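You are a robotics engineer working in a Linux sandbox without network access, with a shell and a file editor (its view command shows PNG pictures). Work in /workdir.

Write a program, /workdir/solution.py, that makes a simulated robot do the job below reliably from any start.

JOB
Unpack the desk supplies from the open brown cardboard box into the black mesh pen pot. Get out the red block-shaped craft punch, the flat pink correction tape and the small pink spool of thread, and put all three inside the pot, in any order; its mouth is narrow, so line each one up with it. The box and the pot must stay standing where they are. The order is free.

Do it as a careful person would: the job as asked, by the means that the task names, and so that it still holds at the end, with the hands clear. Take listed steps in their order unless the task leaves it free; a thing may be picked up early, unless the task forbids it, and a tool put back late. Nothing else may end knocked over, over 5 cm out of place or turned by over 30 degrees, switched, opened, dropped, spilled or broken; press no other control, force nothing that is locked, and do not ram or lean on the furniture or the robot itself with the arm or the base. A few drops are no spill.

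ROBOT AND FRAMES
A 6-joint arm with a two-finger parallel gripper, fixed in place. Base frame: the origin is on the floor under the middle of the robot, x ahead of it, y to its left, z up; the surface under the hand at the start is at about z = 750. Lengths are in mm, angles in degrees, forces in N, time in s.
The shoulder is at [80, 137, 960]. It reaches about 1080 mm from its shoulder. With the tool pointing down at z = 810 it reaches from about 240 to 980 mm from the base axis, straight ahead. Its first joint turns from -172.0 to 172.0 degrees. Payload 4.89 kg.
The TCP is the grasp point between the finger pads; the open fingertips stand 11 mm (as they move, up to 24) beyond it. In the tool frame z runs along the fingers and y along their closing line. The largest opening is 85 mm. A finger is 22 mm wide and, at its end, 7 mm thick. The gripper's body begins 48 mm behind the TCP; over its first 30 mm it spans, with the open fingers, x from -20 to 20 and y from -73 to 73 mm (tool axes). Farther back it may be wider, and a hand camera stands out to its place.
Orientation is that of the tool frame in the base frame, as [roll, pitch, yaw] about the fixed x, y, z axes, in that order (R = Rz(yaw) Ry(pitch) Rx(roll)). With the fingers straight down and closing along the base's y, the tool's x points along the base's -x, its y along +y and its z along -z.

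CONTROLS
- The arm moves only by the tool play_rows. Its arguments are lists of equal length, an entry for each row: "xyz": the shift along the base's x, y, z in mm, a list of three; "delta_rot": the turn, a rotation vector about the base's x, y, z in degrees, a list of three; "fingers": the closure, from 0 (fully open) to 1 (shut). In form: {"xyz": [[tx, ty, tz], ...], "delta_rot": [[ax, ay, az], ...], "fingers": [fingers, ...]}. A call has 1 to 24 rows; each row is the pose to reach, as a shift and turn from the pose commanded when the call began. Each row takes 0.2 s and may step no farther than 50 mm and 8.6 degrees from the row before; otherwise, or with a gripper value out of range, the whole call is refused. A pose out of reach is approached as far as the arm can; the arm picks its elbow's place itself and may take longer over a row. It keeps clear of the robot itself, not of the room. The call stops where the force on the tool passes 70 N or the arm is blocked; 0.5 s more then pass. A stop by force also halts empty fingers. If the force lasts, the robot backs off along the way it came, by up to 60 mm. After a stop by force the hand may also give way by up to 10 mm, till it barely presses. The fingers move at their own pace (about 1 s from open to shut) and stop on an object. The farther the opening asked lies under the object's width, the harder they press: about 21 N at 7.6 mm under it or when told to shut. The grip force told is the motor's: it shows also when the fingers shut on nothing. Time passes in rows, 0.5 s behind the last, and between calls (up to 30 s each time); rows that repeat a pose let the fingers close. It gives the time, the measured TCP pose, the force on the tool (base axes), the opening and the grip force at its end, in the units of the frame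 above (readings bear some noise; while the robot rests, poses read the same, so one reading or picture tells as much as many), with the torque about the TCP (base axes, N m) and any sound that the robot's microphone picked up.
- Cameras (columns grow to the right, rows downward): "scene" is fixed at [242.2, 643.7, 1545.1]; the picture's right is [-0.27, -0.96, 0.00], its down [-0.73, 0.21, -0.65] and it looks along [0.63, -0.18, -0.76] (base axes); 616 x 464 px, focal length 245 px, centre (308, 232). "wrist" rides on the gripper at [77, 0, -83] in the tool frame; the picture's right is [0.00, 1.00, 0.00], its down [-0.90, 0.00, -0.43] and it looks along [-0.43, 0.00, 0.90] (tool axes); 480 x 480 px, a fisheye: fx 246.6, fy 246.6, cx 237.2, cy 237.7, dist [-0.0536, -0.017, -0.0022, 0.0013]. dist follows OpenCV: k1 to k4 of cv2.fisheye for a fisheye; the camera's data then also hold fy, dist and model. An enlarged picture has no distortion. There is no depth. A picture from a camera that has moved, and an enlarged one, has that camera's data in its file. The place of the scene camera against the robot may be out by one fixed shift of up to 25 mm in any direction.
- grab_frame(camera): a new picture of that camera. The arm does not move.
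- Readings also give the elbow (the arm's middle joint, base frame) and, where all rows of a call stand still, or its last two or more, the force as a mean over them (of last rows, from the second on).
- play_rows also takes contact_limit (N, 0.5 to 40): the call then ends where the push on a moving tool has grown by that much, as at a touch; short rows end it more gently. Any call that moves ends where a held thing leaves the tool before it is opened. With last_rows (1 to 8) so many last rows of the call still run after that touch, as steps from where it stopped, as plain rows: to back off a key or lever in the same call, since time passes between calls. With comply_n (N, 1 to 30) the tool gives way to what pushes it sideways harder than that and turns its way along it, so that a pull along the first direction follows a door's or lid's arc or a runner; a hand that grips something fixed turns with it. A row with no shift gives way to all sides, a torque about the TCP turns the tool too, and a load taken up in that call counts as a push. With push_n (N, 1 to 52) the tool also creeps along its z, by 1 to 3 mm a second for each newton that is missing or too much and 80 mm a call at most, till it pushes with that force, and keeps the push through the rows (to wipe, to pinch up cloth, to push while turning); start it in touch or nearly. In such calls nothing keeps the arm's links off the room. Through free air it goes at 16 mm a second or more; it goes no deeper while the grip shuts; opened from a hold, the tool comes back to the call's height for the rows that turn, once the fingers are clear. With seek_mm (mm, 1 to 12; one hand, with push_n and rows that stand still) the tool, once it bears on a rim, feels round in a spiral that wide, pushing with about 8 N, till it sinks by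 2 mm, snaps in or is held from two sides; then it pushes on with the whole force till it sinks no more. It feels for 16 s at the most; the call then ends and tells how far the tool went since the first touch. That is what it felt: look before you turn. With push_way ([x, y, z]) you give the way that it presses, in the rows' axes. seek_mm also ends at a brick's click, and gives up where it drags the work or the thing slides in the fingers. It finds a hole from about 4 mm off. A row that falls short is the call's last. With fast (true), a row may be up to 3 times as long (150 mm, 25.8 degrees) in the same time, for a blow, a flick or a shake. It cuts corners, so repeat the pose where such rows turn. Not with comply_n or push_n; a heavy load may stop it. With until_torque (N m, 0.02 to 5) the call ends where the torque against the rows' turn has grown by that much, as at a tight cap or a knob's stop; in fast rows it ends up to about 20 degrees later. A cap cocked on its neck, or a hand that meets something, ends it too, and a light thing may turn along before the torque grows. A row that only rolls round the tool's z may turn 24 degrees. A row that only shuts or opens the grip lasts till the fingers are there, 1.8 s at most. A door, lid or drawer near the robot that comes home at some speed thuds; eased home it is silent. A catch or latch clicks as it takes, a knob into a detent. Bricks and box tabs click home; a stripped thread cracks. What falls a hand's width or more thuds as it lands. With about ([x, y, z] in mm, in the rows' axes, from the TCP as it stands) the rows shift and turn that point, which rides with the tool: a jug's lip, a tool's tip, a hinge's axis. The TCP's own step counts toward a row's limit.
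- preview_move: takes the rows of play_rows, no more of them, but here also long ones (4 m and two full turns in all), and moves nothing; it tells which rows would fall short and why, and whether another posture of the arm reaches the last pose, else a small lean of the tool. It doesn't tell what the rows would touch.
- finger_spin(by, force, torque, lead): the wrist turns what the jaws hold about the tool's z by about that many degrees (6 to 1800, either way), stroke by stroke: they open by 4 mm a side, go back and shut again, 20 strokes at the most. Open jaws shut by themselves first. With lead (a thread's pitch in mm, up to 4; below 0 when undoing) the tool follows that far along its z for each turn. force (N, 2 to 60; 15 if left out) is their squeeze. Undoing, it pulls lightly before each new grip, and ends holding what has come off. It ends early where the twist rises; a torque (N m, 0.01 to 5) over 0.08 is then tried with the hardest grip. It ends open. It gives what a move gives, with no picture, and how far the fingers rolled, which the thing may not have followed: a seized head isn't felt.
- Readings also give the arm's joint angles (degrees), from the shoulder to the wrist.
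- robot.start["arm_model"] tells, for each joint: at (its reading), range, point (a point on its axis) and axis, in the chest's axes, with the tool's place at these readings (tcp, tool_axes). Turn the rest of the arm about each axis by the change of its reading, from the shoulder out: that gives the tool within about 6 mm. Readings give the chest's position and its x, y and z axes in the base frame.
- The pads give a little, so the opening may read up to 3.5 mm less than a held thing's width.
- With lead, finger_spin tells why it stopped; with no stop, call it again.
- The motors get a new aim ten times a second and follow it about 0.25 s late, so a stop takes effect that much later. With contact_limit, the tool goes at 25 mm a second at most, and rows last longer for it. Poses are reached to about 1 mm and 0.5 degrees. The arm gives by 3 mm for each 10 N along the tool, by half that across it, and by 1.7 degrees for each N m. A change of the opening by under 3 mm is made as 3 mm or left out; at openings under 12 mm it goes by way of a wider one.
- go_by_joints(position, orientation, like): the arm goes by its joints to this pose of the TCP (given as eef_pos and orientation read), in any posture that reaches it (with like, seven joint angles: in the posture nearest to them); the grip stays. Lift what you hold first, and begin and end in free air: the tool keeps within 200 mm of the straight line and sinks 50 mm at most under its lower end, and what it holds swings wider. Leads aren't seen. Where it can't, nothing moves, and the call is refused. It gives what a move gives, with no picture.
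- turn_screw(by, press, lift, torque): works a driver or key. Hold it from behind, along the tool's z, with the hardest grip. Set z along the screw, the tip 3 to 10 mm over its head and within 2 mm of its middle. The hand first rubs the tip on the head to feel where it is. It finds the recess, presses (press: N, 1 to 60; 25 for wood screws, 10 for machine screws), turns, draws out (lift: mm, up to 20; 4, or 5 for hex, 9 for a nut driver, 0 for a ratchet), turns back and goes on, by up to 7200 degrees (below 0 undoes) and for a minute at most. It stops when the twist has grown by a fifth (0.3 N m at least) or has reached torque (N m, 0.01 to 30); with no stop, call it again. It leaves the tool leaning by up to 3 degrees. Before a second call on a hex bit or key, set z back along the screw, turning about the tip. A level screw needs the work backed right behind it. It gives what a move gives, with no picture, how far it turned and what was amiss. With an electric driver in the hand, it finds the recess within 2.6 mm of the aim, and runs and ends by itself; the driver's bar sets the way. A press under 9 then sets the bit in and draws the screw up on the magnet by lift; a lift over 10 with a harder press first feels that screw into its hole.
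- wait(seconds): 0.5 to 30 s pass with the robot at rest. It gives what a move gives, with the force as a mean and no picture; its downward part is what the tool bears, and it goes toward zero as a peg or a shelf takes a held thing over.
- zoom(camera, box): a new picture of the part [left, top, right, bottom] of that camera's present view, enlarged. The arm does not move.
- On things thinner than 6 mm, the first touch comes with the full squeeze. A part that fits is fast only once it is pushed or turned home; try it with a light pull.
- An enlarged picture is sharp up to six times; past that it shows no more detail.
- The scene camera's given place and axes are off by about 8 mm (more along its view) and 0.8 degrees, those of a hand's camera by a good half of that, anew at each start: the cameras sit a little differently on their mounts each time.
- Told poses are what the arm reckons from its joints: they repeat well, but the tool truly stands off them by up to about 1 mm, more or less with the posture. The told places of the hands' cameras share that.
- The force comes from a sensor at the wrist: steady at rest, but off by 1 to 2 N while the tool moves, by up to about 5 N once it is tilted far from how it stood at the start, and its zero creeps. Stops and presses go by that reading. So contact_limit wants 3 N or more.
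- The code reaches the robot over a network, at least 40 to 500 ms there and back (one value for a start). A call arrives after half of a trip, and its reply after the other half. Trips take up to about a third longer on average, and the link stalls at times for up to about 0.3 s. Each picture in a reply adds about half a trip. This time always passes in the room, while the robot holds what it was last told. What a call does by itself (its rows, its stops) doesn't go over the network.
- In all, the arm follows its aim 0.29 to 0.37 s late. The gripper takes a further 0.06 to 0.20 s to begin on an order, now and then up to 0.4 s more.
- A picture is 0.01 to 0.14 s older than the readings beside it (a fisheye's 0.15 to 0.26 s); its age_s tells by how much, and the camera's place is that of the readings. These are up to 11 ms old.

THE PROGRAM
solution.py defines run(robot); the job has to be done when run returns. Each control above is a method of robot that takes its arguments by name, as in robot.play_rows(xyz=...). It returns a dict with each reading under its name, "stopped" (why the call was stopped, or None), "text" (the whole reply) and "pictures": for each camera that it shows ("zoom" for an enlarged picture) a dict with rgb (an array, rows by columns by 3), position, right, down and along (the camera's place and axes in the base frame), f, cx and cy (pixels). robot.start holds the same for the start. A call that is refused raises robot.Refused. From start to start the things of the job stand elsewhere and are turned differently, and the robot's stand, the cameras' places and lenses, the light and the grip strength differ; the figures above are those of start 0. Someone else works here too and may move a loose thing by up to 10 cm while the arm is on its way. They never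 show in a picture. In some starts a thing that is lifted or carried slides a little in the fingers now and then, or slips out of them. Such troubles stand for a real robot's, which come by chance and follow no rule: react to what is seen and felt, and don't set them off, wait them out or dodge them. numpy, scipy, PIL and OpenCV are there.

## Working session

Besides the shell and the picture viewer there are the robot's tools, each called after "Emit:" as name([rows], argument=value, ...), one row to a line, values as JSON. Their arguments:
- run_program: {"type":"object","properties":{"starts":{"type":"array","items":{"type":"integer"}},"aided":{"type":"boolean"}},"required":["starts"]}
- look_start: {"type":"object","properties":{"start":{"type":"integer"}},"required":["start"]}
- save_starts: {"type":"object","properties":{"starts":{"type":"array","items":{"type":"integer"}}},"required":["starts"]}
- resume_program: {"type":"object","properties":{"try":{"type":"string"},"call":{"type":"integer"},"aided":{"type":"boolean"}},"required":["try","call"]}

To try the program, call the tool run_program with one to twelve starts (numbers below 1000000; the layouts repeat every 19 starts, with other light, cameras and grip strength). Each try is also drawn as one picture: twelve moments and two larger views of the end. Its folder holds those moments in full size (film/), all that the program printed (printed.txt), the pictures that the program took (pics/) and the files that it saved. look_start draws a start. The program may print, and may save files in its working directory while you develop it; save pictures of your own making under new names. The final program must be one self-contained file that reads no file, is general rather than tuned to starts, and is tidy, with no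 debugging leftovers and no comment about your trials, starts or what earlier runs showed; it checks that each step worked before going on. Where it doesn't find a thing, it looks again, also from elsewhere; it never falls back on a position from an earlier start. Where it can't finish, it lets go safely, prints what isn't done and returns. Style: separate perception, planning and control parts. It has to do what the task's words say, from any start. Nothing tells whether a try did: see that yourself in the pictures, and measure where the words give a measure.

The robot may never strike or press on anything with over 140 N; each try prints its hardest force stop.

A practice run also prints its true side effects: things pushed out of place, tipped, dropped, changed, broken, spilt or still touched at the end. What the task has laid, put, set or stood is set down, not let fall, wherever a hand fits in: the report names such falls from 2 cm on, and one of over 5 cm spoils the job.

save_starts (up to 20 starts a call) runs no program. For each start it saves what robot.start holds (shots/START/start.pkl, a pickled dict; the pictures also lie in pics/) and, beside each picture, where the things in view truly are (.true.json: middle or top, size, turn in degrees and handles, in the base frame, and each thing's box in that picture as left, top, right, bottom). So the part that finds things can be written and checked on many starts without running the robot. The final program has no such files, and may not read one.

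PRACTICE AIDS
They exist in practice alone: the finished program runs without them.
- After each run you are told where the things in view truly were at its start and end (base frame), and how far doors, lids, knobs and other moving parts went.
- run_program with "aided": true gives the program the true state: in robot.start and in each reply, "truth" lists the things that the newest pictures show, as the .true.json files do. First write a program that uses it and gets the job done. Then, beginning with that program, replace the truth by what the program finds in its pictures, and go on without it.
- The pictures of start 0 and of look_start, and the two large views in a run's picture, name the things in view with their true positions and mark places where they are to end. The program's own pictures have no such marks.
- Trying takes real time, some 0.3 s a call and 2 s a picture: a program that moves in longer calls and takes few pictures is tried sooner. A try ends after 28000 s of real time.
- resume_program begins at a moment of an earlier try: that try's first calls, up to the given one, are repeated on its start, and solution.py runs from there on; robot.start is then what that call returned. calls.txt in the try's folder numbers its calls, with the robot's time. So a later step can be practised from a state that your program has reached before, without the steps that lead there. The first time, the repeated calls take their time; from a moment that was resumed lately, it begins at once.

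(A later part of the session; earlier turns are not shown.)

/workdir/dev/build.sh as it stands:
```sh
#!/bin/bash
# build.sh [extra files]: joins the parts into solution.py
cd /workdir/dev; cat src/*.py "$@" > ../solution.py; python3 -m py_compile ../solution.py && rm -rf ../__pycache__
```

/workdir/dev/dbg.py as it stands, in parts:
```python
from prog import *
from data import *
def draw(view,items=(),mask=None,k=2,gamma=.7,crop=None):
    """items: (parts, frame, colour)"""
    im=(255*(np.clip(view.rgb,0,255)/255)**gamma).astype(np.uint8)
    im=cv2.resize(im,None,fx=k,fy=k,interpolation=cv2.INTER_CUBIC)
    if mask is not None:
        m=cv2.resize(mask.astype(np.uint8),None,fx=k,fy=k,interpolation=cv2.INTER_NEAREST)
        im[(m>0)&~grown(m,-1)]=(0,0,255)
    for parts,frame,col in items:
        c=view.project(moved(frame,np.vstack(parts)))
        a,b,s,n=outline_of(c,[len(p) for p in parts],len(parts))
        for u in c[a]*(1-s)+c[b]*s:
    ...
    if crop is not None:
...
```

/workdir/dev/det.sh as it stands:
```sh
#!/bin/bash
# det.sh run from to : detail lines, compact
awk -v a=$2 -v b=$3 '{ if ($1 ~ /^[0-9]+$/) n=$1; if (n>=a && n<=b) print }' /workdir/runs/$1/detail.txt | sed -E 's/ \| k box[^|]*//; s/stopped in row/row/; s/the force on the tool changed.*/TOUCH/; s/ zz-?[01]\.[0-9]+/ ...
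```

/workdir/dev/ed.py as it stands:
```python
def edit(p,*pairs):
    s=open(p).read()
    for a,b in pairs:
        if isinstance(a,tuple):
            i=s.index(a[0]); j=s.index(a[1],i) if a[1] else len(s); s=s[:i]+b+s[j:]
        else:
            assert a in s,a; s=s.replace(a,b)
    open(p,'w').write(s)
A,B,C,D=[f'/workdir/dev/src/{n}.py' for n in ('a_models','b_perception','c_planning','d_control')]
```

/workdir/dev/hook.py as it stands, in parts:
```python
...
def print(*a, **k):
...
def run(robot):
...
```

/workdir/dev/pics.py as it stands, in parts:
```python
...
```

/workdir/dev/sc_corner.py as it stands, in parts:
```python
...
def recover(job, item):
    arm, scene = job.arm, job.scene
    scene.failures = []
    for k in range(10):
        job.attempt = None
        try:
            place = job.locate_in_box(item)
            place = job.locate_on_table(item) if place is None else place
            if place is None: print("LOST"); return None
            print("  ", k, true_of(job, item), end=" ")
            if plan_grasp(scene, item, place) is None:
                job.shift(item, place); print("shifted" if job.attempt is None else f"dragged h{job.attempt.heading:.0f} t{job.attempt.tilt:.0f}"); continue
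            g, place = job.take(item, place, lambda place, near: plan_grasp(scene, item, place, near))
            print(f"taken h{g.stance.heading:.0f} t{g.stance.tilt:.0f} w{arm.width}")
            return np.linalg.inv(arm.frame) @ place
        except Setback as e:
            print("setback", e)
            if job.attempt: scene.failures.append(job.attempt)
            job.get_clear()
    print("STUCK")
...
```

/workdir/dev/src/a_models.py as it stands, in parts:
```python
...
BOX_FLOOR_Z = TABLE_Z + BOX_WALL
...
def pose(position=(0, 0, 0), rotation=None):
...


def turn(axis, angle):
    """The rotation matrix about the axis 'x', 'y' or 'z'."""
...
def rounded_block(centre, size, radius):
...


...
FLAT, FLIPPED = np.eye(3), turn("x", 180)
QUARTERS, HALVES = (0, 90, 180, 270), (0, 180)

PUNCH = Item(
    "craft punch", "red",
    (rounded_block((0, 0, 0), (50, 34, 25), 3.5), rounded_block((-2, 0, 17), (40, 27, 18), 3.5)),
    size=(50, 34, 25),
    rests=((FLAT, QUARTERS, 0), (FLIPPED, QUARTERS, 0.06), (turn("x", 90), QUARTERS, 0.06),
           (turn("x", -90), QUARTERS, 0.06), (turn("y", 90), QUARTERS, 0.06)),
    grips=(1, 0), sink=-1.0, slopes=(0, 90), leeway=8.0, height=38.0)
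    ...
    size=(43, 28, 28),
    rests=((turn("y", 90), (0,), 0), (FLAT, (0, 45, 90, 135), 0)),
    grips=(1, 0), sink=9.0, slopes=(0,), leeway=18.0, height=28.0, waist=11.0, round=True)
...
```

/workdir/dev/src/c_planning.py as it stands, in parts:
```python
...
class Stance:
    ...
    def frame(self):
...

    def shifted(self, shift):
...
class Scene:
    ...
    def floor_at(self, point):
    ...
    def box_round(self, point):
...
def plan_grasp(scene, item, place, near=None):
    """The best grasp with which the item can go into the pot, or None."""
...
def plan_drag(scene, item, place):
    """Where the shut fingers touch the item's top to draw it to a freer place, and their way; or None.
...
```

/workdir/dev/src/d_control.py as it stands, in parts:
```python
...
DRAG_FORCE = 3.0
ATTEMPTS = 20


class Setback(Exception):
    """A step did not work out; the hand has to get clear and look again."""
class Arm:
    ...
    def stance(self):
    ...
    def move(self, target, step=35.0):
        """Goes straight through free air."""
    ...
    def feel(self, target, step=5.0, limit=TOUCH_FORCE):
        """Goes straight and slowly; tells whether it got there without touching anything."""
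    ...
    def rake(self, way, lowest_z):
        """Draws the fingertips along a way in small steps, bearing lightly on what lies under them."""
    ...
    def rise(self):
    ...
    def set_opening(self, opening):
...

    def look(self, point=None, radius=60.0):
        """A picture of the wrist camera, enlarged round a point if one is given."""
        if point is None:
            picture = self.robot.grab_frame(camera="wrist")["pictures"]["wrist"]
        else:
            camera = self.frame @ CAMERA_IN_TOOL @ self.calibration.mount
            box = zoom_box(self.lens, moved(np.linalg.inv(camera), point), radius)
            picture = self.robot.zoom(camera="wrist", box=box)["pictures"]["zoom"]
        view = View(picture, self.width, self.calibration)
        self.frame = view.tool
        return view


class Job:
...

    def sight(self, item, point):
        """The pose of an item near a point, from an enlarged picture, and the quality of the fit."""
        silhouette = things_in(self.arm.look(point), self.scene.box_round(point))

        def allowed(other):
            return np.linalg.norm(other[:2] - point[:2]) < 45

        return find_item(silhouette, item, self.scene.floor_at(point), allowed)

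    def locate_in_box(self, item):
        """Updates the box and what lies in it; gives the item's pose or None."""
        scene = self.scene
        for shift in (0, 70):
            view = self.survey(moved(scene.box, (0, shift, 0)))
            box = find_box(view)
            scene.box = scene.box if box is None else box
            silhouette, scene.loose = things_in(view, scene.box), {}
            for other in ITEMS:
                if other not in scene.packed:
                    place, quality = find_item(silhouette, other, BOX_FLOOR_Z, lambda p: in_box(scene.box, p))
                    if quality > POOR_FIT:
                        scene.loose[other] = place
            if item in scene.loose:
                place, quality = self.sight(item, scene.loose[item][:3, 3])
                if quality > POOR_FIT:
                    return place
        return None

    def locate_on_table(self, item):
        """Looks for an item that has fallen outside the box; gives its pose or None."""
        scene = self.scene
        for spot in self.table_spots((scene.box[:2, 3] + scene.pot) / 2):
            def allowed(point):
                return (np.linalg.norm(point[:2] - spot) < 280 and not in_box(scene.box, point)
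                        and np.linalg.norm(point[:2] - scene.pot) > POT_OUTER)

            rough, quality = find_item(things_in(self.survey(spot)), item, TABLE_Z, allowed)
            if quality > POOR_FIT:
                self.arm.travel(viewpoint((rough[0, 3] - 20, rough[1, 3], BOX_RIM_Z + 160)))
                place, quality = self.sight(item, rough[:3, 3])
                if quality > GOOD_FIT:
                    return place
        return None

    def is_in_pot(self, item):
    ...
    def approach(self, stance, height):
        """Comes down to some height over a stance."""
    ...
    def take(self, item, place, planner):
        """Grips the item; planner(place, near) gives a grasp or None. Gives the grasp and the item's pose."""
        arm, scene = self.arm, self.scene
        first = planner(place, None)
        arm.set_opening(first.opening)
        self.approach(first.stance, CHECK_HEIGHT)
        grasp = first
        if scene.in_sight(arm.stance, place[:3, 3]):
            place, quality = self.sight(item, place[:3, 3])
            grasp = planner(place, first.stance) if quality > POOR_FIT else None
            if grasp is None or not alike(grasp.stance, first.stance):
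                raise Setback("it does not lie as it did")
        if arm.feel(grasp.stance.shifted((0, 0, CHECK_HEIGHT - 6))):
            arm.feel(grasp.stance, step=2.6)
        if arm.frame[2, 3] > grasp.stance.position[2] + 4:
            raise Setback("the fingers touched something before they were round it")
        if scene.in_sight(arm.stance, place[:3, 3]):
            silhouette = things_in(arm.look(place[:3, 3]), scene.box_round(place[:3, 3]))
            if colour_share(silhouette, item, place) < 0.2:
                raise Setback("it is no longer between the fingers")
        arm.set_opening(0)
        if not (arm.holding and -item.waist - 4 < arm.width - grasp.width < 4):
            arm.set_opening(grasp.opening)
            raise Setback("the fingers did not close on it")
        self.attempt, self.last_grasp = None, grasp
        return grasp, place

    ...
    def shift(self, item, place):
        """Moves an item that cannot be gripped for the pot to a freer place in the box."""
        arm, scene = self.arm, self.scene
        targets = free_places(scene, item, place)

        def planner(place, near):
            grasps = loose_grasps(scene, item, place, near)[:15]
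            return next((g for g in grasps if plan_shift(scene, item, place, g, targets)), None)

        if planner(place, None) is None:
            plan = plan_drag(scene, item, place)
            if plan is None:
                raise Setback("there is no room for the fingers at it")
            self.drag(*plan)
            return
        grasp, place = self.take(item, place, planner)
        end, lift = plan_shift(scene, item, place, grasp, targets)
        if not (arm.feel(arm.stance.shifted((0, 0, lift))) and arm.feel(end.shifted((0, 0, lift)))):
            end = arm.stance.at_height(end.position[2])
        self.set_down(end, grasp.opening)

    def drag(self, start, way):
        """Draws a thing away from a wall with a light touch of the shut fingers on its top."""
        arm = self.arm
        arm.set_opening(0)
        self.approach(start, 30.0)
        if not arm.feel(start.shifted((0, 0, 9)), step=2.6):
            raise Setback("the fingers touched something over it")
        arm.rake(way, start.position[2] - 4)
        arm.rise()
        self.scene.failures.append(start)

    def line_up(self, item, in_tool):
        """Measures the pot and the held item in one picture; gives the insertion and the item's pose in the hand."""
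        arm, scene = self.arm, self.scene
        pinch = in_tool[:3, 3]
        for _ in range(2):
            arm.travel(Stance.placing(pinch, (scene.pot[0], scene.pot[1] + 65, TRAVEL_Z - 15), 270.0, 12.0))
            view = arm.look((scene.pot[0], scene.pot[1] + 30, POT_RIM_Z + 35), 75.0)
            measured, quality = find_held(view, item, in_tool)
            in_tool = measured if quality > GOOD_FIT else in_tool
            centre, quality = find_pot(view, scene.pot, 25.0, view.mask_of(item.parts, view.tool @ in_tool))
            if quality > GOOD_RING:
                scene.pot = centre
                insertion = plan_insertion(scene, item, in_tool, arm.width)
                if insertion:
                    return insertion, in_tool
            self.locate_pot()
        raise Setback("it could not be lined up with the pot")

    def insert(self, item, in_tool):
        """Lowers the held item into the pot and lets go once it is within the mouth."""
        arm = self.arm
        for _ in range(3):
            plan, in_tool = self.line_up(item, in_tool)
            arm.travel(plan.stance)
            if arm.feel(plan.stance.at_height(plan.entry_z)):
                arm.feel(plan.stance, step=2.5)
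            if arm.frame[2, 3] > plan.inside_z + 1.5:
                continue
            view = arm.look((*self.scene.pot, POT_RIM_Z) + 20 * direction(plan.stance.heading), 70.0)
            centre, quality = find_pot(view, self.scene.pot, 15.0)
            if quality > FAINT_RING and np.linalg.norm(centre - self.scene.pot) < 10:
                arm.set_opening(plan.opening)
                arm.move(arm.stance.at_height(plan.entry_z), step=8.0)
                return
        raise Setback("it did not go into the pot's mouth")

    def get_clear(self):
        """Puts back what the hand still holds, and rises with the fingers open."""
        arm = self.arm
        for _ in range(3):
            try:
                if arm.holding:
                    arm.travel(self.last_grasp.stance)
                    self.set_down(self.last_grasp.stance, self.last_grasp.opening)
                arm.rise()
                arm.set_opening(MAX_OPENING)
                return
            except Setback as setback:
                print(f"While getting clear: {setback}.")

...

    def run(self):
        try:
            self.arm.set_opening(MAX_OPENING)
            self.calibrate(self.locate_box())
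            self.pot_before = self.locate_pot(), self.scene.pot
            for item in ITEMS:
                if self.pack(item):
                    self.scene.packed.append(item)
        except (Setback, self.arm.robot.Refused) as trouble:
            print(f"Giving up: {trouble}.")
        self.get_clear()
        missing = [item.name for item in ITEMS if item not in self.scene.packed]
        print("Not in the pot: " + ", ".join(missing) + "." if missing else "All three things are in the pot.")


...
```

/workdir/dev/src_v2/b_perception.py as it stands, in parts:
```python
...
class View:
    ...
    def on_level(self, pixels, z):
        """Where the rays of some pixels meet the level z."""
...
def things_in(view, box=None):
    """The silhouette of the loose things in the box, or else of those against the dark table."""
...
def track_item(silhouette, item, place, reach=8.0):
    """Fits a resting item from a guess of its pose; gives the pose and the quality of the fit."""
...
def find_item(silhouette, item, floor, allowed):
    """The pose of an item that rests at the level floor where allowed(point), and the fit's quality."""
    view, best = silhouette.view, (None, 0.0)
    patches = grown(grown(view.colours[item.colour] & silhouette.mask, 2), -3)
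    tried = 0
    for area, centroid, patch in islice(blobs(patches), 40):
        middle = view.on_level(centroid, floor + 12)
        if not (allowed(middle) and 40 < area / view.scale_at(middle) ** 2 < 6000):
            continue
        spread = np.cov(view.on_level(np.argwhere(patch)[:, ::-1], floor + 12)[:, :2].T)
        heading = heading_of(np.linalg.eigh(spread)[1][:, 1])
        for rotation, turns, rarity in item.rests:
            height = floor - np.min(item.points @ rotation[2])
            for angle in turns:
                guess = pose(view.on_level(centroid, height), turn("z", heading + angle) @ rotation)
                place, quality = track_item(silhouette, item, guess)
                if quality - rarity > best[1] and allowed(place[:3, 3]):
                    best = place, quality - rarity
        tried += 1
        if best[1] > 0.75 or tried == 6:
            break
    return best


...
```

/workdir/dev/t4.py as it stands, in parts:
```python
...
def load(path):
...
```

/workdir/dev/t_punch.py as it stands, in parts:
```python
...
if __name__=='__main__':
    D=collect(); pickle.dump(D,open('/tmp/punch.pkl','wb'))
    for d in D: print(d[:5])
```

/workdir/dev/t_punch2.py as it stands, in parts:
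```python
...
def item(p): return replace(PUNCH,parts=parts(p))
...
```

View /tmp/a.png

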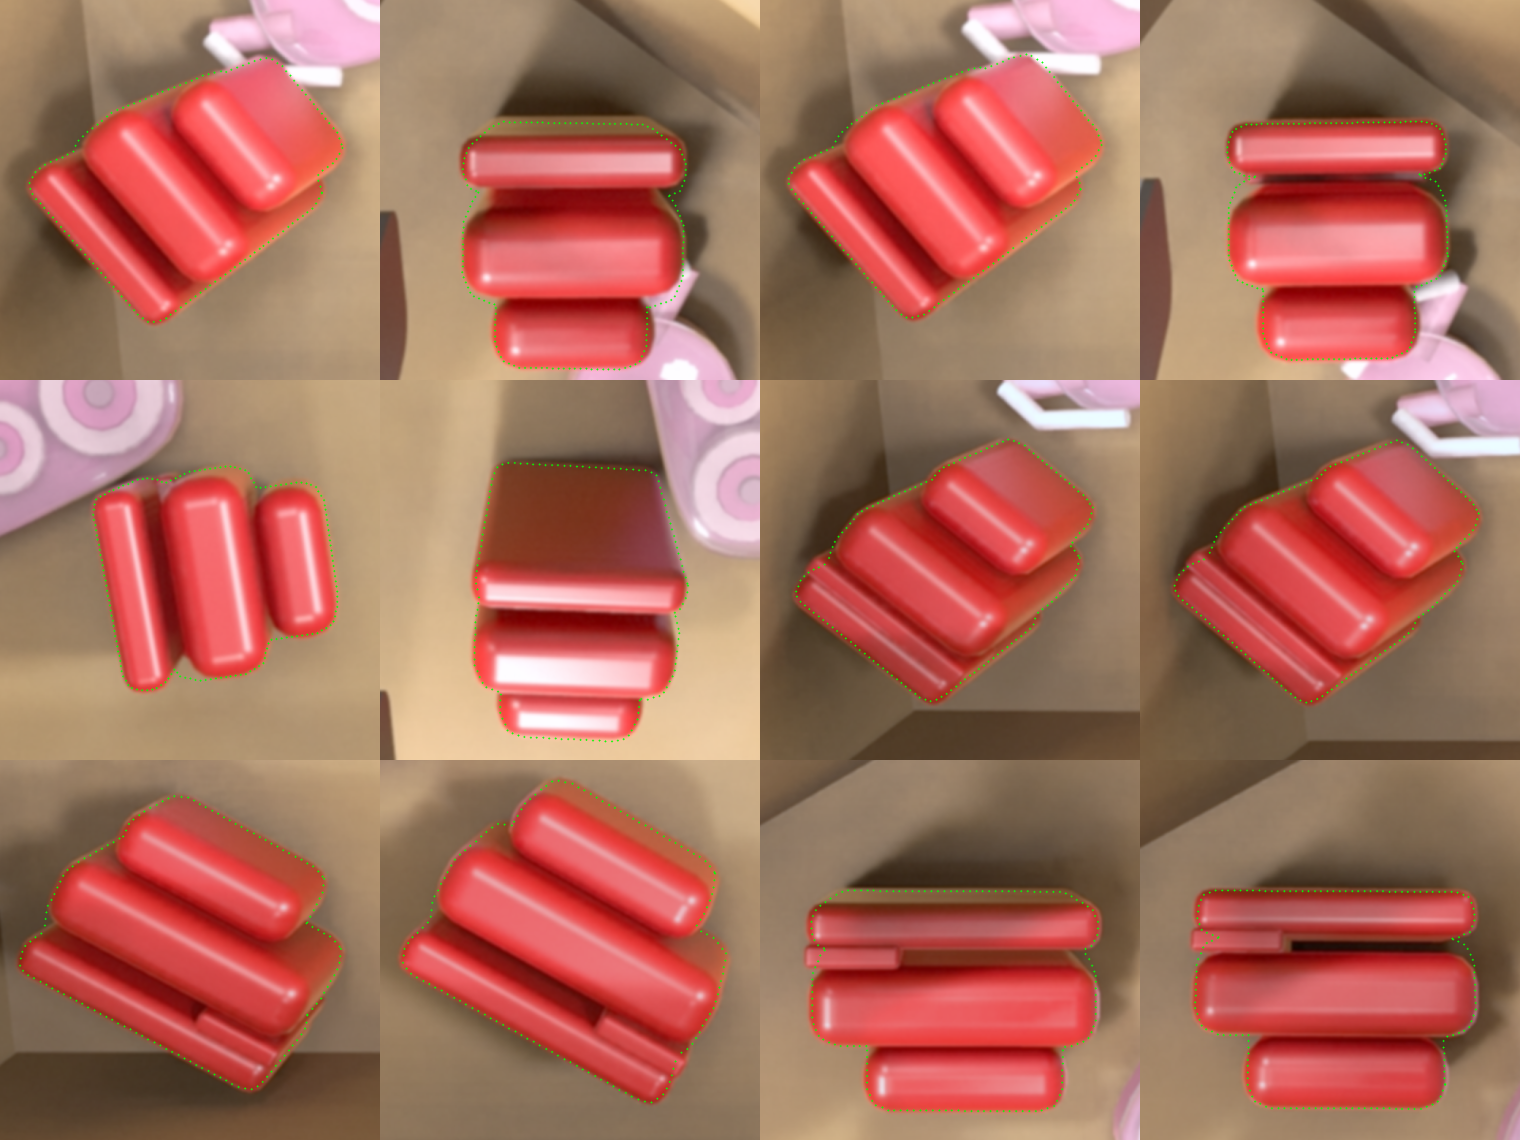

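```bash
cd /workdir/dev && cat > e1.py <<'EOF'
from ed import *
edit(A, ('''    (rounded_block((0, 0, 0), (50, 34, 25), 3.5), rounded_block((-2, 0, 17), (40, 27, 18), 3.5)),
''','''    (rounded_block((0, 0, -8.5), (49.5, 33.5, 8), 3.0), rounded_block((0, 0, 4.5), (49.5, 33.5, 16), 4.5),
     rounded_block((-2, 0, 17), (35, 24.5, 16), 4.0)),
'''))
EOF
python3 e1.py; cat > t_punch3.py <<'EOF'
from pics import *
import time
D=pickle.load(open('/tmp/punch.pkl','rb'))
t=time.time()
for d in D:
    pl,q=find_item(d[5],PUNCH,BOX_FLOOR_Z,lambda p:np.linalg.norm(p[:2]-d[3][:2])<45)
    ok=abs(pl[2,3]-d[3][2])<1.1 and np.linalg.norm(pl[:2,3]-d[3][:2])<3.5
    per=[find_item(d[5],replace(PUNCH,rests=(r[:2]+(0,),)),BOX_FLOOR_Z,lambda p:np.linalg.norm(p[:2]-d[3][:2])<45)[1] for r in PUNCH.rests]
    print(d[0][4:],d[1],d[2],'ok' if ok else 'BAD',round(q,2),(pl[:3,3]-d[3]).round(0),np.round(per,2))
print((time.time()-t)/len(D)/2)
EOF
OMP_NUM_THREADS=1 python3 t_punch3.py
```

```text
start2 22 flat ok 0.95 [-0.  0.  0.] [0.95 0.56 0.49 0.49 0.44]
start2 27 flat ok 0.94 [0. 0. 0.] [0.94 0.48 0.43 0.4  0.58]
start2 41 end ok 0.71 [-1. -0. -0.] [0.57 0.6  0.33 0.36 0.77]
start2 77 end BAD 0.41 [-12.  12. -12.] [0.41 0.36 0.47 0.44 0.44]
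start2 324 end ok 0.71 [-1. -0. -0.] [0.57 0.59 0.3  0.25 0.77]
start2 329 end BAD 0.46 [-10.   8. -12.] [0.46 0.41 0.4  0.39 0.47]
start2 343 end ok 0.63 [ 0.  0. -0.] [0.38 0.37 0.48 0.39 0.69]
start2 347 end ok 0.76 [-1.  0. -0.] [0.49 0.56 0.47 0.46 0.82]
start11 22 flat ok 0.98 [-0.  0.  0.] [0.98 0.61 0.36 0.35 0.45]
start11 27 flat ok 0.95 [ 1. -0.  0.] [0.95 0.5  0.47 0.47 0.55]
start11 35 flat ok 0.96 [-1.  1.  0.] [0.96 0.59 0.59 0.58 0.43]
start11 41 flat ok 0.88 [-1. -0.  0.] [0.88 0.65 0.46 0.46 0.59]
start11 55 lean BAD 0.58 [ 0. -2. -2.] [0.55 0.64 0.45 0.43 0.51]
start11 149 flat ok 0.96 [-0. -1.  0.] [0.96 0.56 0.46 0.46 0.38]
start11 154 flat ok 0.93 [-0.  2.  0.] [0.93 0.6  0.47 0.5  0.39]
start11 167 end ok 0.72 [ 1.  0. -0.] [0.47 0.52 0.42 0.41 0.78]
start11 232 end ok 0.72 [ 1.  0. -0.] [0.46 0.52 0.34 0.36 0.78]
start11 288 lean BAD 0.42 [  5.  -4. -18.] [0.42 0.45 0.47 0.48 0.41]
start11 335 lean BAD 0.42 [  4.  -4. -18.] [0.42 0.44 0.46 0.44 0.39]
start11 393 side ok 0.82 [ 1. -0. -0.] [0.5  0.54 0.75 0.88 0.44]
start11 449 side ok 0.85 [ 1.  0. -0.] [0.55 0.58 0.79 0.91 0.39]
start11 455 side ok 0.62 [-2.  1. -0.] [0.5  0.63 0.52 0.68 0.45]
start11 467 side ok 0.55 [-2.  1. -0.] [0.5  0.57 0.52 0.61 0.45]
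start11 484 side ok 0.85 [ 1.  0. -0.] [0.56 0.59 0.79 0.91 0.39]
start11 490 side BAD 0.38 [-12.   2.  -0.] [0.38 0.43 0.44 0.35 0.44]
start11 501 side ok 0.79 [ 0.  0. -0.] [0.37 0.5  0.74 0.85 0.39]
start3 22 flat ok 0.98 [0. 2. 0.] [0.98 0.58 0.35 0.35 0.44]
start3 27 flat ok 0.97 [1. 1. 0.] [0.97 0.5  0.46 0.46 0.51]
start13 22 flat ok 0.94 [0. 0. 0.] [0.94 0.66 0.5  0.51 0.47]
start13 27 flat ok 0.86 [ 1. -0.  0.] [0.86 0.54 0.48 0.49 0.59]
start8 22 flat ok 0.98 [1. 1. 0.] [0.98 0.58 0.52 0.52 0.45]
start8 28 flat ok 0.97 [-0. -0.  0.] [0.97 0.52 0.42 0.42 0.47]
start23 22 flat ok 0.98 [1. 2. 0.] [0.98 0.59 0.35 0.35 0.45]
start23 27 flat ok 0.97 [1. 1. 0.] [0.97 0.43 0.46 0.47 0.52]
0.33717432442833395
```

```bash
cd /workdir/dev && cat > e1.py <<'EOF'
from ed import *
edit(A, ('''(turn("y", 90), QUARTERS, 0.06)),''', '''(turn("y", 90), EIGHTHS, 0.06)),'''),
("QUARTERS, HALVES = (0, 90, 180, 270), (0, 180)", "HALVES, QUARTERS, EIGHTHS = range(0, 360, 180), range(0, 360, 90), range(0, 360, 45)"),
("(FLAT, (0, 45, 90, 135), 0)", "(FLAT, EIGHTHS[:4], 0)"))
edit(B, (('''        for rotation, turns, rarity in item.rests:''', '''        tried += 1'''), '''        for rotation, turns, rarity in item.rests:
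            for angle in turns:
                turned = turn("z", heading + angle) @ rotation
                body = item.points @ turned.T
                bulk = (body.min(axis=0) + body.max(axis=0)) / 2
                guess = pose(view.on_level(centroid, floor - body[:, 2].min() + bulk[2]) - bulk, turned)
                place, quality = track_item(silhouette, item, guess)
                if quality - rarity > best[1] and allowed(place[:3, 3]):
                    best = place, quality - rarity
'''))
edit(D, (('''    def sight(self''', '''    def locate_in_box'''), '''    def sight(self, item, expected, bias=0.0):
        """The pose of an item from an enlarged picture of where it is expected, and the quality of the fit.

        bias favours the way in which it is expected to lie.
        """
        point = expected[:3, 3]
        silhouette = things_in(self.arm.look(point), self.scene.box_round(point))

        def allowed(other):
            return np.linalg.norm(other[:2] - point[:2]) < 45

        tracked = track_item(silhouette, item, expected)
        found = find_item(silhouette, item, self.scene.floor_at(point), allowed)
        return tracked if tracked[1] + bias > found[1] else found

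'''),
("self.sight(item, scene.loose[item][:3, 3])", "self.sight(item, scene.loose[item], -0.06)"),
("self.sight(item, rough[:3, 3])", "self.sight(item, rough, -0.06)"),
("self.sight(item, place[:3, 3])", "self.sight(item, place, 0.1)"),
(('''        if planner(place, None) is None:
            plan = plan_drag''', '''        grasp, place = self.take(item, place, planner)
        end'''), '''        if planner(place, None) is None:
            self.drag(item, place)
            return
'''),
(('''    def drag(self''', '''    def line_up'''), '''    def drag(self, item, place):
        """Draws an item to a freer place with a light touch of the shut fingers on its top."""
        arm, plan = self.arm, plan_drag(self.scene, item, place)
        if plan is None:
            raise Setback("there is no room for the fingers at it")
        start, way = plan
        arm.set_opening(0)
        self.approach(start, 40.0)
        lowest_z = start.position[2] - 4
        if not arm.feel(start.shifted((0, 0, 9)), step=2.6):
            lowest_z = arm.frame[2, 3] - 8
            arm.move(arm.stance.shifted((0, 0, 3)))
        arm.rake(way, lowest_z)
        arm.rise()
        self.scene.failures.append(start)

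'''),
('''            try:
                if arm.holding:
                    arm.travel''', '''            try:
                if arm.still_holding():
                    arm.travel'''),
('''    def look(self, point=None''', '''    def still_holding(self):
        """Whether the fingers hold something once they have had the time to shut."""
        if self.holding:
            self.set_opening(0)
        return self.holding

    def look(self, point=None'''),
('''        raise Setback("it did not go into the pot's mouth")''', '''        self.scene.failures.append(self.last_grasp.stance)
        raise Setback("it did not go into the pot's mouth")'''),
(('''        scene.failures = []
''', '''    def run(self)'''), '''        scene.failures, misses = [], 0
        for _ in range(ATTEMPTS):
            self.attempt = None
            try:
                place = self.locate_in_box(item)
                if place is None and self.is_in_pot(item):
                    return True
                place = self.locate_on_table(item) if place is None else place
                if place is None:
                    print(f"The {item.name} cannot be seen anywhere.")
                    return False
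                if misses >= MISSES:
                    misses = 0
                    self.drag(item, place)
                elif plan_grasp(scene, item, place) is None:
                    self.shift(item, place)
                else:
                    _, place = self.take(item, place, lambda place, near: plan_grasp(scene, item, place, near))
                    misses = 0
                    self.insert(item, np.linalg.inv(self.arm.frame) @ place)
                    if self.is_in_pot(item):
                        return True
            except Setback as setback:
                print(f"The {item.name}: {setback}.")
                if self.attempt:
                    scene.failures.append(self.attempt)
                    misses += 1
                self.get_clear()
        return False

'''),
("ATTEMPTS = 20\n", "ATTEMPTS = 24       # for each item\nMISSES = 3          # grasps that may miss in a row before the item is nudged\n"))
EOF
python3 e1.py; OMP_NUM_THREADS=1 python3 t_punch3.py | grep -v "flat ok"; ./build.sh hook.py
```

```text
start2 41 end ok 0.71 [-1. -0. -0.] [0.57 0.6  0.39 0.35 0.77]
start2 77 end BAD 0.43 [-8.  0. -8.] [0.36 0.36 0.49 0.4  0.48]
start2 324 end ok 0.71 [-1. -0. -0.] [0.57 0.59 0.36 0.27 0.77]
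start2 329 end ok 0.62 [-1.  0. -0.] [0.46 0.41 0.4  0.39 0.68]
start2 343 end ok 0.63 [ 0.  0. -0.] [0.38 0.37 0.48 0.45 0.69]
start2 347 end ok 0.76 [-1.  0. -0.] [0.49 0.53 0.48 0.48 0.82]
start11 55 lean BAD 0.58 [ 0. -2. -2.] [0.55 0.64 0.45 0.43 0.5 ]
start11 167 end ok 0.72 [ 1.  0. -0.] [0.55 0.52 0.38 0.4  0.78]
start11 232 end ok 0.72 [ 1.  0. -0.] [0.47 0.52 0.35 0.37 0.78]
start11 288 lean BAD 0.42 [  5.  -4. -18.] [0.42 0.45 0.46 0.45 0.39]
start11 335 lean BAD 0.43 [  4.  -3. -18.] [0.43 0.42 0.42 0.43 0.37]
start11 393 side ok 0.82 [ 1. -0. -0.] [0.5  0.54 0.76 0.88 0.43]
start11 449 side ok 0.85 [ 1.  0. -0.] [0.55 0.58 0.79 0.91 0.39]
start11 455 side ok 0.62 [-2.  1. -0.] [0.5  0.63 0.48 0.68 0.45]
start11 467 side ok 0.55 [-2.  1. -0.] [0.5  0.57 0.52 0.61 0.46]
start11 484 side ok 0.85 [ 1.  0. -0.] [0.56 0.59 0.79 0.91 0.38]
start11 490 side ok 0.57 [-2.  1. -0.] [0.38 0.43 0.44 0.63 0.37]
start11 501 side ok 0.79 [ 0.  0. -0.] [0.39 0.5  0.74 0.85 0.39]
0.4372372311704299
```

```bash
cd /workdir/dev && ./det.sh 016_start2 322 660 220 | grep -v "plan_grasp\|travel/move\|survey<\|set_opening\|rake/\|wait\|approach/\|plan_shift" | grep -n "find_held\|insert\|newly\|left the\|##" | cut -c1-150 | head -70
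```

```text
26:354 PIC line_up<insert f412 punch [660, -17, 921] y0 t102 |  tape [620, 132, 760] y-87 t0 | spool [641, 284, 774] y-90 t0 | n pot [661, -82, 799] y
27:    find_held punch -> (<[2.6, 0.0, 23.3] h171 xz1.00>, 0.99)
29:    plan_insertion punch -> I[S[660.4, -81.6, 832.8] h270 t1 e902 i866]
30:356 t973.4 insert/feel [660.6, -81.7, 902.4] w33.9 F[-0.3, -0.1, 0.2]  
31:357 t978.1 insert/feel [660.9, -81.8, 852.8] w33.9 F[-0.4, 0.1, 0.0]  
32:358 t980.7 insert/feel [660.8, -81.9, 833.1] w33.9 F[0.1, -0.2, -0.2]  
33:359 PIC insert<pack f362 punch [661, -83, 808] y0 t91 |  tape [620, 132, 760] y-87 t0 | spool [641, 284, 774] y-90 t0 | n pot [661, -82, 799] y42 t
37:    newly_in_pot punch -> (458, 0)
38:## correction tape
43:##    0 [-20, -67, 760] y-87 t0 box[641.0, 199.0]
53:## shifted
58:##    1 [-1, -58, 760] y-117 t0 box[641.0, 199.0]
64:## taken h265 t32 w34.5
65:## drop 1 1 775 30.0 45
66:## setback row 10: the held thing left the tool; the commanded pose is now the measured one
71:##    0 [7, 18, 760] y-175 t0 box[641.0, 199.0]
77:## taken h28 t10 w34.5
78:## drop -1 -1 775 210.0 45
79:411 t1084.2 rise/move [644.1, 212.9, 910.0] w0.0 F[0.0, -0.3, 0.2] row 7: the held thing left the tool; the commande 
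80:## setback row 7: the held thing left the tool; the commanded pose is now the measured one
81:##   pack from
86:## [4, 17, 760] y-174 t0 box[641.0, 199.0]
96:## The correction tape: row 9: the held thing left the tool; the commanded pose is now the measured one.
103:    newly_in_pot  tape -> (0, 0)
115:    newly_in_pot  tape -> (1, 0)
124:517 PIC line_up<insert f414 punch [661, -75, 779] y3 t90 |  tape [662, -21, 919] y63 t20 | spool [641, 284, 774] y-90 t0 | n pot [661, -83, 799] y
125:    find_held  tape -> (<[-0.9, 0.0, 22.8] h-179 xz-0.52>, 0.93)
127:    plan_insertion  tape -> I[S[661.9, -83.4, 839.9] h270 t0 e901 i866]
128:519 t1279.0 insert/feel [661.9, -84.4, 901.0] w33.6 F[0.2, -0.3, 0.9]  
129:520 t1283.7 insert/feel [661.6, -84.1, 852.3] w33.6 F[-0.4, -0.4, 0.7]  
130:521 t1285.8 insert/feel [662.0, -84.4, 841.7] w33.6 F[-0.2, -1.0, 3.6]  
131:522 PIC insert<pack f352 punch [661, -75, 779] y3 t90 |  tape [663, -84, 816] y60 t33 | spool [641, 284, 774] y-90 t0 | n pot [661, -83, 799] y42 
135:    newly_in_pot  tape -> (1028, 0)
136:## thread spool
140:##    0 [-1, 86, 774] y-90 t0 box[641.0, 199.0]
146:## taken h89 t45 w27.5
147:## drop -1 1 863 135.0 45
152:##    0 [-66, 126, 774] y-44 t0 box[641.0, 199.0]
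155:## dragged h128 t51
159:##    1 [-47, 101, 767] y38 t90 box[641.0, 199.0]
165:## taken h128 t32 w16.5
166:## drop 1 -1 871 180.0 0
167:612 t1440.8 rise/move [599.6, 293.6, 895.0] w0.0 F[0.2, -2.0, -0.4] row 6: the held thing left the tool; the commande 
168:## setback row 6: the held thing left the tool; the commanded pose is now the measured one
169:##   pack from
173:## [-63, 122, 767] y38 t90 box[641.0, 199.0]
194:650 PIC line_up<insert f385 punch [661, -75, 779] y3 t90 |  tape [663, -85, 812] y60 t21 | spool [661, -18, 918] y-53 t77 | n pot [661, -83, 799] 
195:    find_held spool -> (<[-1.4, 0.1, 17.1] h0 xz-0.03>, 0.98)
197:    plan_insertion spool -> I[S[660.4, -83.1, 842.7] h270 t0 e886 i860]
198:652 t1518.8 insert/feel [660.5, -83.4, 886.0] w16.5 F[-0.6, -0.2, 0.7]  
199:653 t1522.3 insert/feel [660.9, -82.9, 857.3] w16.5 F[-0.5, -0.4, 0.6] row 15: TOUCH
200:654 PIC insert<pack f335 punch [661, -75, 779] y3 t89 |  tape [663, -85, 812] y61 t13 | spool [661, -82, 839] y0 t90 | n pot [661, -83, 799] y42 t
204:    newly_in_pot spool -> (305, 0)
205:## ['craft punch', 'correction tape', 'thread spool']
206:## calls 660 t 1531.8 real 1936
```

Emit:
run_program(starts=[19,20,21,24,25,26,30,35], aided=true)

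```text
start 19: the program ran to its end; ended at 229 s after 109 calls; force stops 0; side effects: none; picture: runs/017_start19/film.png
truly, at the start (base frame, mm): correction tape middle [640.0, 110.0, 760.0], turned -90.0 degrees; pen pot middle [730.0, -64.0, 799.0], turned -145.0 degrees; craft punch middle [640.0, 200.0, 765.0], turned -90.0 degrees; thread spool middle [640.0, 285.0, 774.0], turned -90.0 degrees
truly, at the end (base frame, mm): correction tape middle [723.0, -63.0, 798.0], turned -111.0 degrees; pen pot middle [729.0, -64.0, 799.0], turned -145.0 degrees; craft punch middle [731.0, -66.0, 766.0], turned 7.0 degrees; thread spool middle [728.0, -56.0, 820.0], turned 0.0 degrees; punch button middle [731.0, -68.0, 785.0], slid to -0.0 (shut 0.0, open 6.0); bead bracelet middle [860.0, 76.0, 755.0], turned -90.0 degrees; review notepad middle [879.0, -52.0, 752.0], turned -89.0 degrees; flower ruler middle [901.0, 24.0, 751.0], turned -89.0 degrees; sachets stock box middle [640.0, 200.0, 808.0], turned 0.0 degrees; reading sticker middle [868.0, 144.0, 750.0], turned -90.0 degrees; bouquet sticker middle [926.0, 84.0, 750.0], turned -90.0 degrees; chilli sticker sheet middle [889.0, -170.0, 750.0], its own corners [[798.0, -110.0, 750.0], [801.0, -233.0, 751.0], [979.0, -230.0, 750.0], [977.0, -107.0, 750.0]], 100% lying open; dark rose sticker middle [979.0, -15.0, 750.0], turned -90.0 degrees; library card sticker middle [927.0, 139.0, 750.0], turned -90.0 degrees; cushion sticker middle [985.0, -62.0, 750.0], turned -90.0 degrees; blossom note pack middle [867.0, 219.0, 751.0], turned -90.0 degrees
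truly, parts that move: punch button slides from 0 (shut) to 6 (open) mm: -0 at the start, -0 to -0 on the way, -0 at the end
The correction tape: it is no longer between the fingers.
All three things are in the pot.
calls 109 t 228.9 real 277

start 20: the program ran to its end; ended at 211 s after 106 calls; force stops 0; side effects: none; picture: runs/017_start20/film.png
truly, at the start (base frame, mm): correction tape middle [640.0, 110.0, 760.0], turned -90.0 degrees; pen pot middle [660.0, -354.0, 799.0], turned -150.0 degrees; craft punch middle [640.0, 200.0, 765.0], turned -90.0 degrees; thread spool middle [640.0, 285.0, 774.0], turned -90.0 degrees; sachets stock box middle [640.0, 200.0, 808.0], turned 0.0 degrees; punch button middle [638.0, 200.0, 785.0], slid to -0.0 (shut 0.0, open 6.0); torn sticker middle [845.0, 323.0, 750.0], turned -78.0 degrees
truly, at the end (base frame, mm): correction tape middle [655.0, -352.0, 798.0], turned -117.0 degrees; pen pot middle [660.0, -354.0, 799.0], turned -150.0 degrees; craft punch middle [659.0, -350.0, 766.0], turned 18.0 degrees; thread spool middle [660.0, -343.0, 820.0], turned 0.0 degrees; punch button middle [660.0, -352.0, 785.0], slid to -0.0 (shut 0.0, open 6.0); eye patch sachet middle [870.0, -285.0, 754.0], turned -85.0 degrees; face mask sachet middle [879.0, -374.0, 751.0], turned -88.0 degrees; tube cap middle [921.0, -225.0, 764.0], turned 87.0 degrees; chilli sticker sheet middle [889.0, -170.0, 750.0], its own corners [[798.0, -110.0, 750.0], [801.0, -233.0, 751.0], [980.0, -230.0, 750.0], [977.0, -106.0, 750.0]], 100% lying open; hand cream tube middle [977.0, -228.0, 760.0], turned 87.0 degrees; review notepad middle [879.0, -52.0, 752.0], turned -89.0 degrees; lip mask sachet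 middle [992.0, -285.0, 752.0], turned -89.0 degrees; towel bear middle [1024.0, -397.0, 772.0]; shower steamer middle [1046.0, -325.0, 760.0], turned -90.0 degrees; cushion sticker middle [985.0, -62.0, 750.0], turned -90.0 degrees; flower ruler middle [901.0, 24.0, 751.0], turned -89.0 degrees
truly, parts that move: punch button slides from 0 (shut) to 6 (open) mm: -0 at the start, -0 to -0 on the way, -0 at the end
The craft punch: it does not lie as it did.
All three things are in the pot.
calls 106 t 211.2 real 263

start 21: the program ran to its end; ended at 305 s after 137 calls; force stops 0; side effects: none; picture: runs/017_start21/film.png
truly, at the start (base frame, mm): correction tape middle [640.0, 110.0, 760.0], turned -90.0 degrees; pen pot middle [661.0, -82.0, 799.0], turned 42.0 degrees; craft punch middle [640.0, 200.0, 765.0], turned -90.0 degrees; thread spool middle [640.0, 285.0, 774.0], turned -90.0 degrees; sachets stock box middle [640.0, 200.0, 808.0], turned 0.0 degrees; punch button middle [638.0, 200.0, 785.0], slid to -0.0 (shut 0.0, open 6.0)
truly, at the end (base frame, mm): correction tape middle [654.0, -82.0, 795.0], turned -102.0 degrees; pen pot middle [659.0, -83.0, 799.0], turned 43.0 degrees; craft punch middle [667.0, -76.0, 771.0], turned -157.0 degrees; thread spool middle [659.0, -80.0, 816.0], turned -1.0 degrees; sachets stock box middle [640.0, 200.0, 808.0], turned 0.0 degrees; review notepad middle [879.0, -52.0, 752.0], turned -89.0 degrees; bead bracelet middle [860.0, 76.0, 755.0], turned -90.0 degrees; flower ruler middle [901.0, 24.0, 751.0], turned -89.0 degrees; chilli sticker sheet middle [889.0, -170.0, 750.0], its own corners [[798.0, -110.0, 750.0], [801.0, -233.0, 751.0], [979.0, -230.0, 750.0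], [977.0, -107.0, 750.0]], 100% lying open; reading sticker middle [868.0, 144.0, 750.0], turned -90.0 degrees; bouquet sticker middle [926.0, 84.0, 750.0], turned -90.0 degrees; blossom note pack middle [867.0, 219.0, 751.0], turned -90.0 degrees; library card sticker middle [927.0, 139.0, 750.0], turned -90.0 degrees; tube cap middle [921.0, -225.0, 764.0], turned 87.0 degrees; dark rose sticker middle [979.0, -15.0, 750.0], turned -90.0 degrees; cushion sticker middle [985.0, -62.0, 750.0], turned -90.0 degrees
truly, parts that move: punch button slides from 0 (shut) to 6 (open) mm: -0 at the start, -0 to -0 on the way, -0 at the end
The craft punch: the thing slipped out.
The correction tape: stopped in row 6: the held thing left the tool; the commanded pose is now the measured one.
The thread spool: stopped in row 11: the held thing left the tool; the commanded pose is now the measured one.
The thread spool: stopped in row 9: the held thing left the tool; the commanded pose is now the measured one.
All three things are in the pot.
calls 137 t 304.8 real 366

start 24: the program ran to its end; ended at 193 s after 96 calls; force stops 0; side effects: none; picture: runs/017_start24/film.png
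truly, at the start (base frame, mm): correction tape middle [640.0, 60.0, 760.0], turned -90.0 degrees; pen pot middle [739.0, -152.0, 799.0], turned -131.0 degrees; craft punch middle [640.0, 150.0, 765.0], turned -90.0 degrees; thread spool middle [640.0, 235.0, 774.0], turned -90.0 degrees; sachets stock box middle [640.0, 150.0, 808.0], turned 0.0 degrees; punch button middle [638.0, 150.0, 785.0], slid to -0.0 (shut 0.0, open 6.0)
truly, at the end (base frame, mm): correction tape middle [739.0, -151.0, 806.0], turned -114.0 degrees; pen pot middle [740.0, -152.0, 799.0], turned -131.0 degrees; craft punch middle [740.0, -159.0, 766.0], turned -1.0 degrees; thread spool middle [741.0, -164.0, 824.0], turned -80.0 degrees; review notepad middle [879.0, -102.0, 752.0], turned -89.0 degrees; bead bracelet middle [860.0, 26.0, 755.0], turned -90.0 degrees; flower ruler middle [901.0, -26.0, 751.0], turned -89.0 degrees; chilli sticker sheet middle [889.0, -220.0, 750.0], its own corners [[798.0, -160.0, 750.0], [801.0, -283.0, 751.0], [979.0, -280.0, 750.0], [977.0, -157.0, 750.0]], 100% lying open; bouquet sticker middle [926.0, 34.0, 750.0], turned -90.0 degrees; reading sticker middle [868.0, 94.0, 750.0], turned -90.0 degrees; dark rose sticker middle [979.0, -65.0, 750.0], turned -90.0 degrees; tube cap middle [921.0, -275.0, 764.0], turned 87.0 degrees; cushion sticker middle [985.0, -112.0, 750.0], turned -90.0 degrees; sachets stock box middle [640.0, 150.0, 808.0], turned 0.0 degrees; eye patch sachet middle [870.0, -335.0, 754.0], turned -85.0 degrees; library card sticker middle [927.0, 89.0, 750.0], turned -90.0 degrees
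truly, parts that move: punch button slides from 0 (shut) to 6 (open) mm: -0 at the start, -0 to -0 on the way, -0 at the end
All three things are in the pot.
calls 96 t 193.3 real 237

start 25: the program ran to its end; ended at 244 s after 105 calls; force stops 0; side effects: none; picture: runs/017_start25/film.png
truly, at the start (base frame, mm): correction tape middle [690.0, 160.0, 760.0], turned -90.0 degrees; pen pot middle [626.0, -298.0, 799.0], turned -20.0 degrees; craft punch middle [690.0, 250.0, 765.0], turned -90.0 degrees; thread spool middle [690.0, 335.0, 774.0], turned -90.0 degrees
truly, at the end (base frame, mm): correction tape middle [619.0, -298.0, 798.0], turned -105.0 degrees; pen pot middle [625.0, -298.0, 799.0], turned -21.0 degrees; craft punch middle [626.0, -305.0, 766.0], turned -175.0 degrees; thread spool middle [621.0, -288.0, 820.0], turned -179.0 degrees; punch button middle [626.0, -303.0, 785.0], slid to -0.0 (shut 0.0, open 6.0); eye patch sachet middle [920.0, -235.0, 754.0], turned -85.0 degrees; face mask sachet middle [929.0, -325.0, 751.0], turned -88.0 degrees; chilli sticker sheet middle [939.0, -120.0, 750.0], its own corners [[848.0, -60.0, 750.0], [851.0, -183.0, 751.0], [1029.0, -180.0, 750.0], [1027.0, -57.0, 750.0]], 100% lying open; tube cap middle [971.0, -175.0, 764.0], turned 87.0 degrees; review notepad middle [929.0, -2.0, 752.0], turned -89.0 degrees; hand cream tube middle [1027.0, -178.0, 760.0], turned 87.0 degrees
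truly, parts that move: punch button slides from 0 (shut) to 6 (open) mm: -0 at the start, -0 to -0 on the way, -0 at the end
The thread spool: it does not lie as it did.
All three things are in the pot.
calls 105 t 244.4 real 287

start 26: the program ran to its end; ended at 239 s after 106 calls; force stops 0; side effects: none; picture: runs/017_start26/film.png
truly, at the start (base frame, mm): correction tape middle [690.0, 110.0, 760.0], turned -90.0 degrees; pen pot middle [785.0, -135.0, 799.0], turned 137.0 degrees; craft punch middle [690.0, 200.0, 765.0], turned -90.0 degrees; thread spool middle [690.0, 285.0, 774.0], turned -90.0 degrees
truly, at the end (base frame, mm): correction tape middle [781.0, -134.0, 806.0], turned -116.0 degrees; pen pot middle [785.0, -135.0, 799.0], turned 137.0 degrees; craft punch middle [784.0, -139.0, 766.0], turned 12.0 degrees; thread spool middle [783.0, -147.0, 824.0], turned -72.0 degrees; punch button middle [784.0, -141.0, 785.0], slid to -0.0 (shut 0.0, open 6.0); review notepad middle [929.0, -52.0, 752.0], turned -89.0 degrees; chilli sticker sheet middle [939.0, -170.0, 750.0], its own corners [[848.0, -110.0, 750.0], [851.0, -233.0, 751.0], [1029.0, -230.0, 750.0], [1027.0, -107.0, 750.0]], 100% lying open; flower ruler middle [951.0, 24.0, 751.0], turned -89.0 degrees; bead bracelet middle [910.0, 76.0, 755.0], turned -90.0 degrees; tube cap middle [971.0, -225.0, 764.0], turned 87.0 degrees; eye patch sachet middle [920.0, -285.0, 754.0], turned -85.0 degrees; cushion sticker middle [1035.0, -62.0, 750.0], turned -90.0 degrees; dark rose sticker middle [1029.0, -15.0, 750.0], turned -90.0 degrees; bouquet sticker middle [976.0, 84.0, 750.0], turned -90.0 degrees; reading sticker middle [918.0, 144.0, 750.0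], turned -90.0 degrees; hand cream tube middle [1027.0, -228.0, 760.0], turned 87.0 degrees
truly, parts that move: punch button slides from 0 (shut) to 6 (open) mm: -0 at the start, -0 to -0 on the way, -0 at the end
The craft punch: it does not lie as it did.
All three things are in the pot.
calls 106 t 239.2 real 292

start 30: the program ran to its end; ended at 236 s after 106 calls; force stops 0; side effects: none; picture: runs/017_start30/film.png
truly, at the start (base frame, mm): correction tape middle [640.0, 110.0, 760.0], turned -90.0 degrees; pen pot middle [676.0, -315.0, 799.0], turned 16.0 degrees; craft punch middle [640.0, 200.0, 765.0], turned -90.0 degrees; thread spool middle [640.0, 285.0, 774.0], turned -90.0 degrees
truly, at the end (base frame, mm): correction tape middle [675.0, -314.0, 806.0], turned -114.0 degrees; pen pot middle [676.0, -315.0, 799.0], turned 17.0 degrees; craft punch middle [676.0, -315.0, 766.0], turned 5.0 degrees; thread spool middle [676.0, -326.0, 824.0], turned -101.0 degrees; eye patch sachet middle [870.0, -285.0, 754.0], turned -85.0 degrees; face mask sachet middle [879.0, -375.0, 751.0], turned -88.0 degrees; chilli sticker sheet middle [889.0, -170.0, 750.0], its own corners [[798.0, -110.0, 750.0], [801.0, -233.0, 751.0], [979.0, -230.0, 750.0], [977.0, -107.0, 750.0]], 100% lying open; tube cap middle [921.0, -225.0, 764.0], turned 87.0 degrees; review notepad middle [879.0, -52.0, 752.0], turned -89.0 degrees; hand cream tube middle [977.0, -228.0, 760.0], turned 87.0 degrees; lip mask sachet middle [992.0, -285.0, 752.0], turned -89.0 degrees; towel bear middle [1024.0, -397.0, 772.0]; flower ruler middle [901.0, 24.0, 751.0], turned -89.0 degrees; cushion sticker middle [985.0, -62.0, 750.0], turned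 -90.0 degrees; shower steamer middle [1046.0, -326.0, 760.0], turned -90.0 degrees; bead bracelet middle [860.0, 76.0, 755.0], turned -90.0 degrees
truly, parts that move: punch button slides from 0 (shut) to 6 (open) mm: -0 at the start, -0 to -0 on the way, -0 at the end
The craft punch: it does not lie as it did.
All three things are in the pot.
calls 106 t 235.7 real 290

start 35: the program ran to its end; ended at 269 s after 117 calls; force stops 0; side effects: none; picture: runs/017_start35/film.png
truly, at the start (base frame, mm): correction tape middle [690.0, 110.0, 760.0], turned -90.0 degrees; pen pot middle [615.0, -186.0, 799.0], turned -16.0 degrees; craft punch middle [690.0, 200.0, 765.0], turned -90.0 degrees; thread spool middle [690.0, 285.0, 774.0], turned -90.0 degrees; sachets stock box middle [690.0, 200.0, 808.0], turned 0.0 degrees; punch button middle [688.0, 200.0, 785.0], slid to -0.0 (shut 0.0, open 6.0)
truly, at the end (base frame, mm): correction tape middle [610.0, -184.0, 799.0], turned -102.0 degrees; pen pot middle [615.0, -185.0, 799.0], turned -16.0 degrees; craft punch middle [616.0, -192.0, 766.0], turned 12.0 degrees; thread spool middle [615.0, -175.0, 819.0], turned 152.0 degrees; punch button middle [617.0, -194.0, 785.0], slid to -0.0 (shut 0.0, open 6.0); sachets stock box middle [690.0, 200.0, 808.0], turned 0.0 degrees; review notepad middle [929.0, -52.0, 752.0], turned -89.0 degrees; chilli sticker sheet middle [939.0, -170.0, 750.0], its own corners [[848.0, -110.0, 750.0], [851.0, -233.0, 751.0], [1030.0, -230.0, 750.0], [1027.0, -106.0, 750.0]], 100% lying open; eye patch sachet middle [920.0, -285.0, 754.0], turned -85.0 degrees; bead bracelet middle [910.0, 76.0, 755.0], turned -90.0 degrees; tube cap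 middle [971.0, -225.0, 764.0], turned 87.0 degrees; flower ruler middle [951.0, 24.0, 751.0], turned -89.0 degrees; face mask sachet middle [929.0, -374.0, 751.0], turned -88.0 degrees
truly, parts that move: punch button slides from 0 (shut) to 6 (open) mm: -0 at the start, -0 to -0 on the way, -0 at the end
The craft punch: the thing slipped out.
The correction tape: stopped in row 9: the held thing left the tool; the commanded pose is now the measured one.
All three things are in the pot.
calls 117 t 268.4 real 319
```

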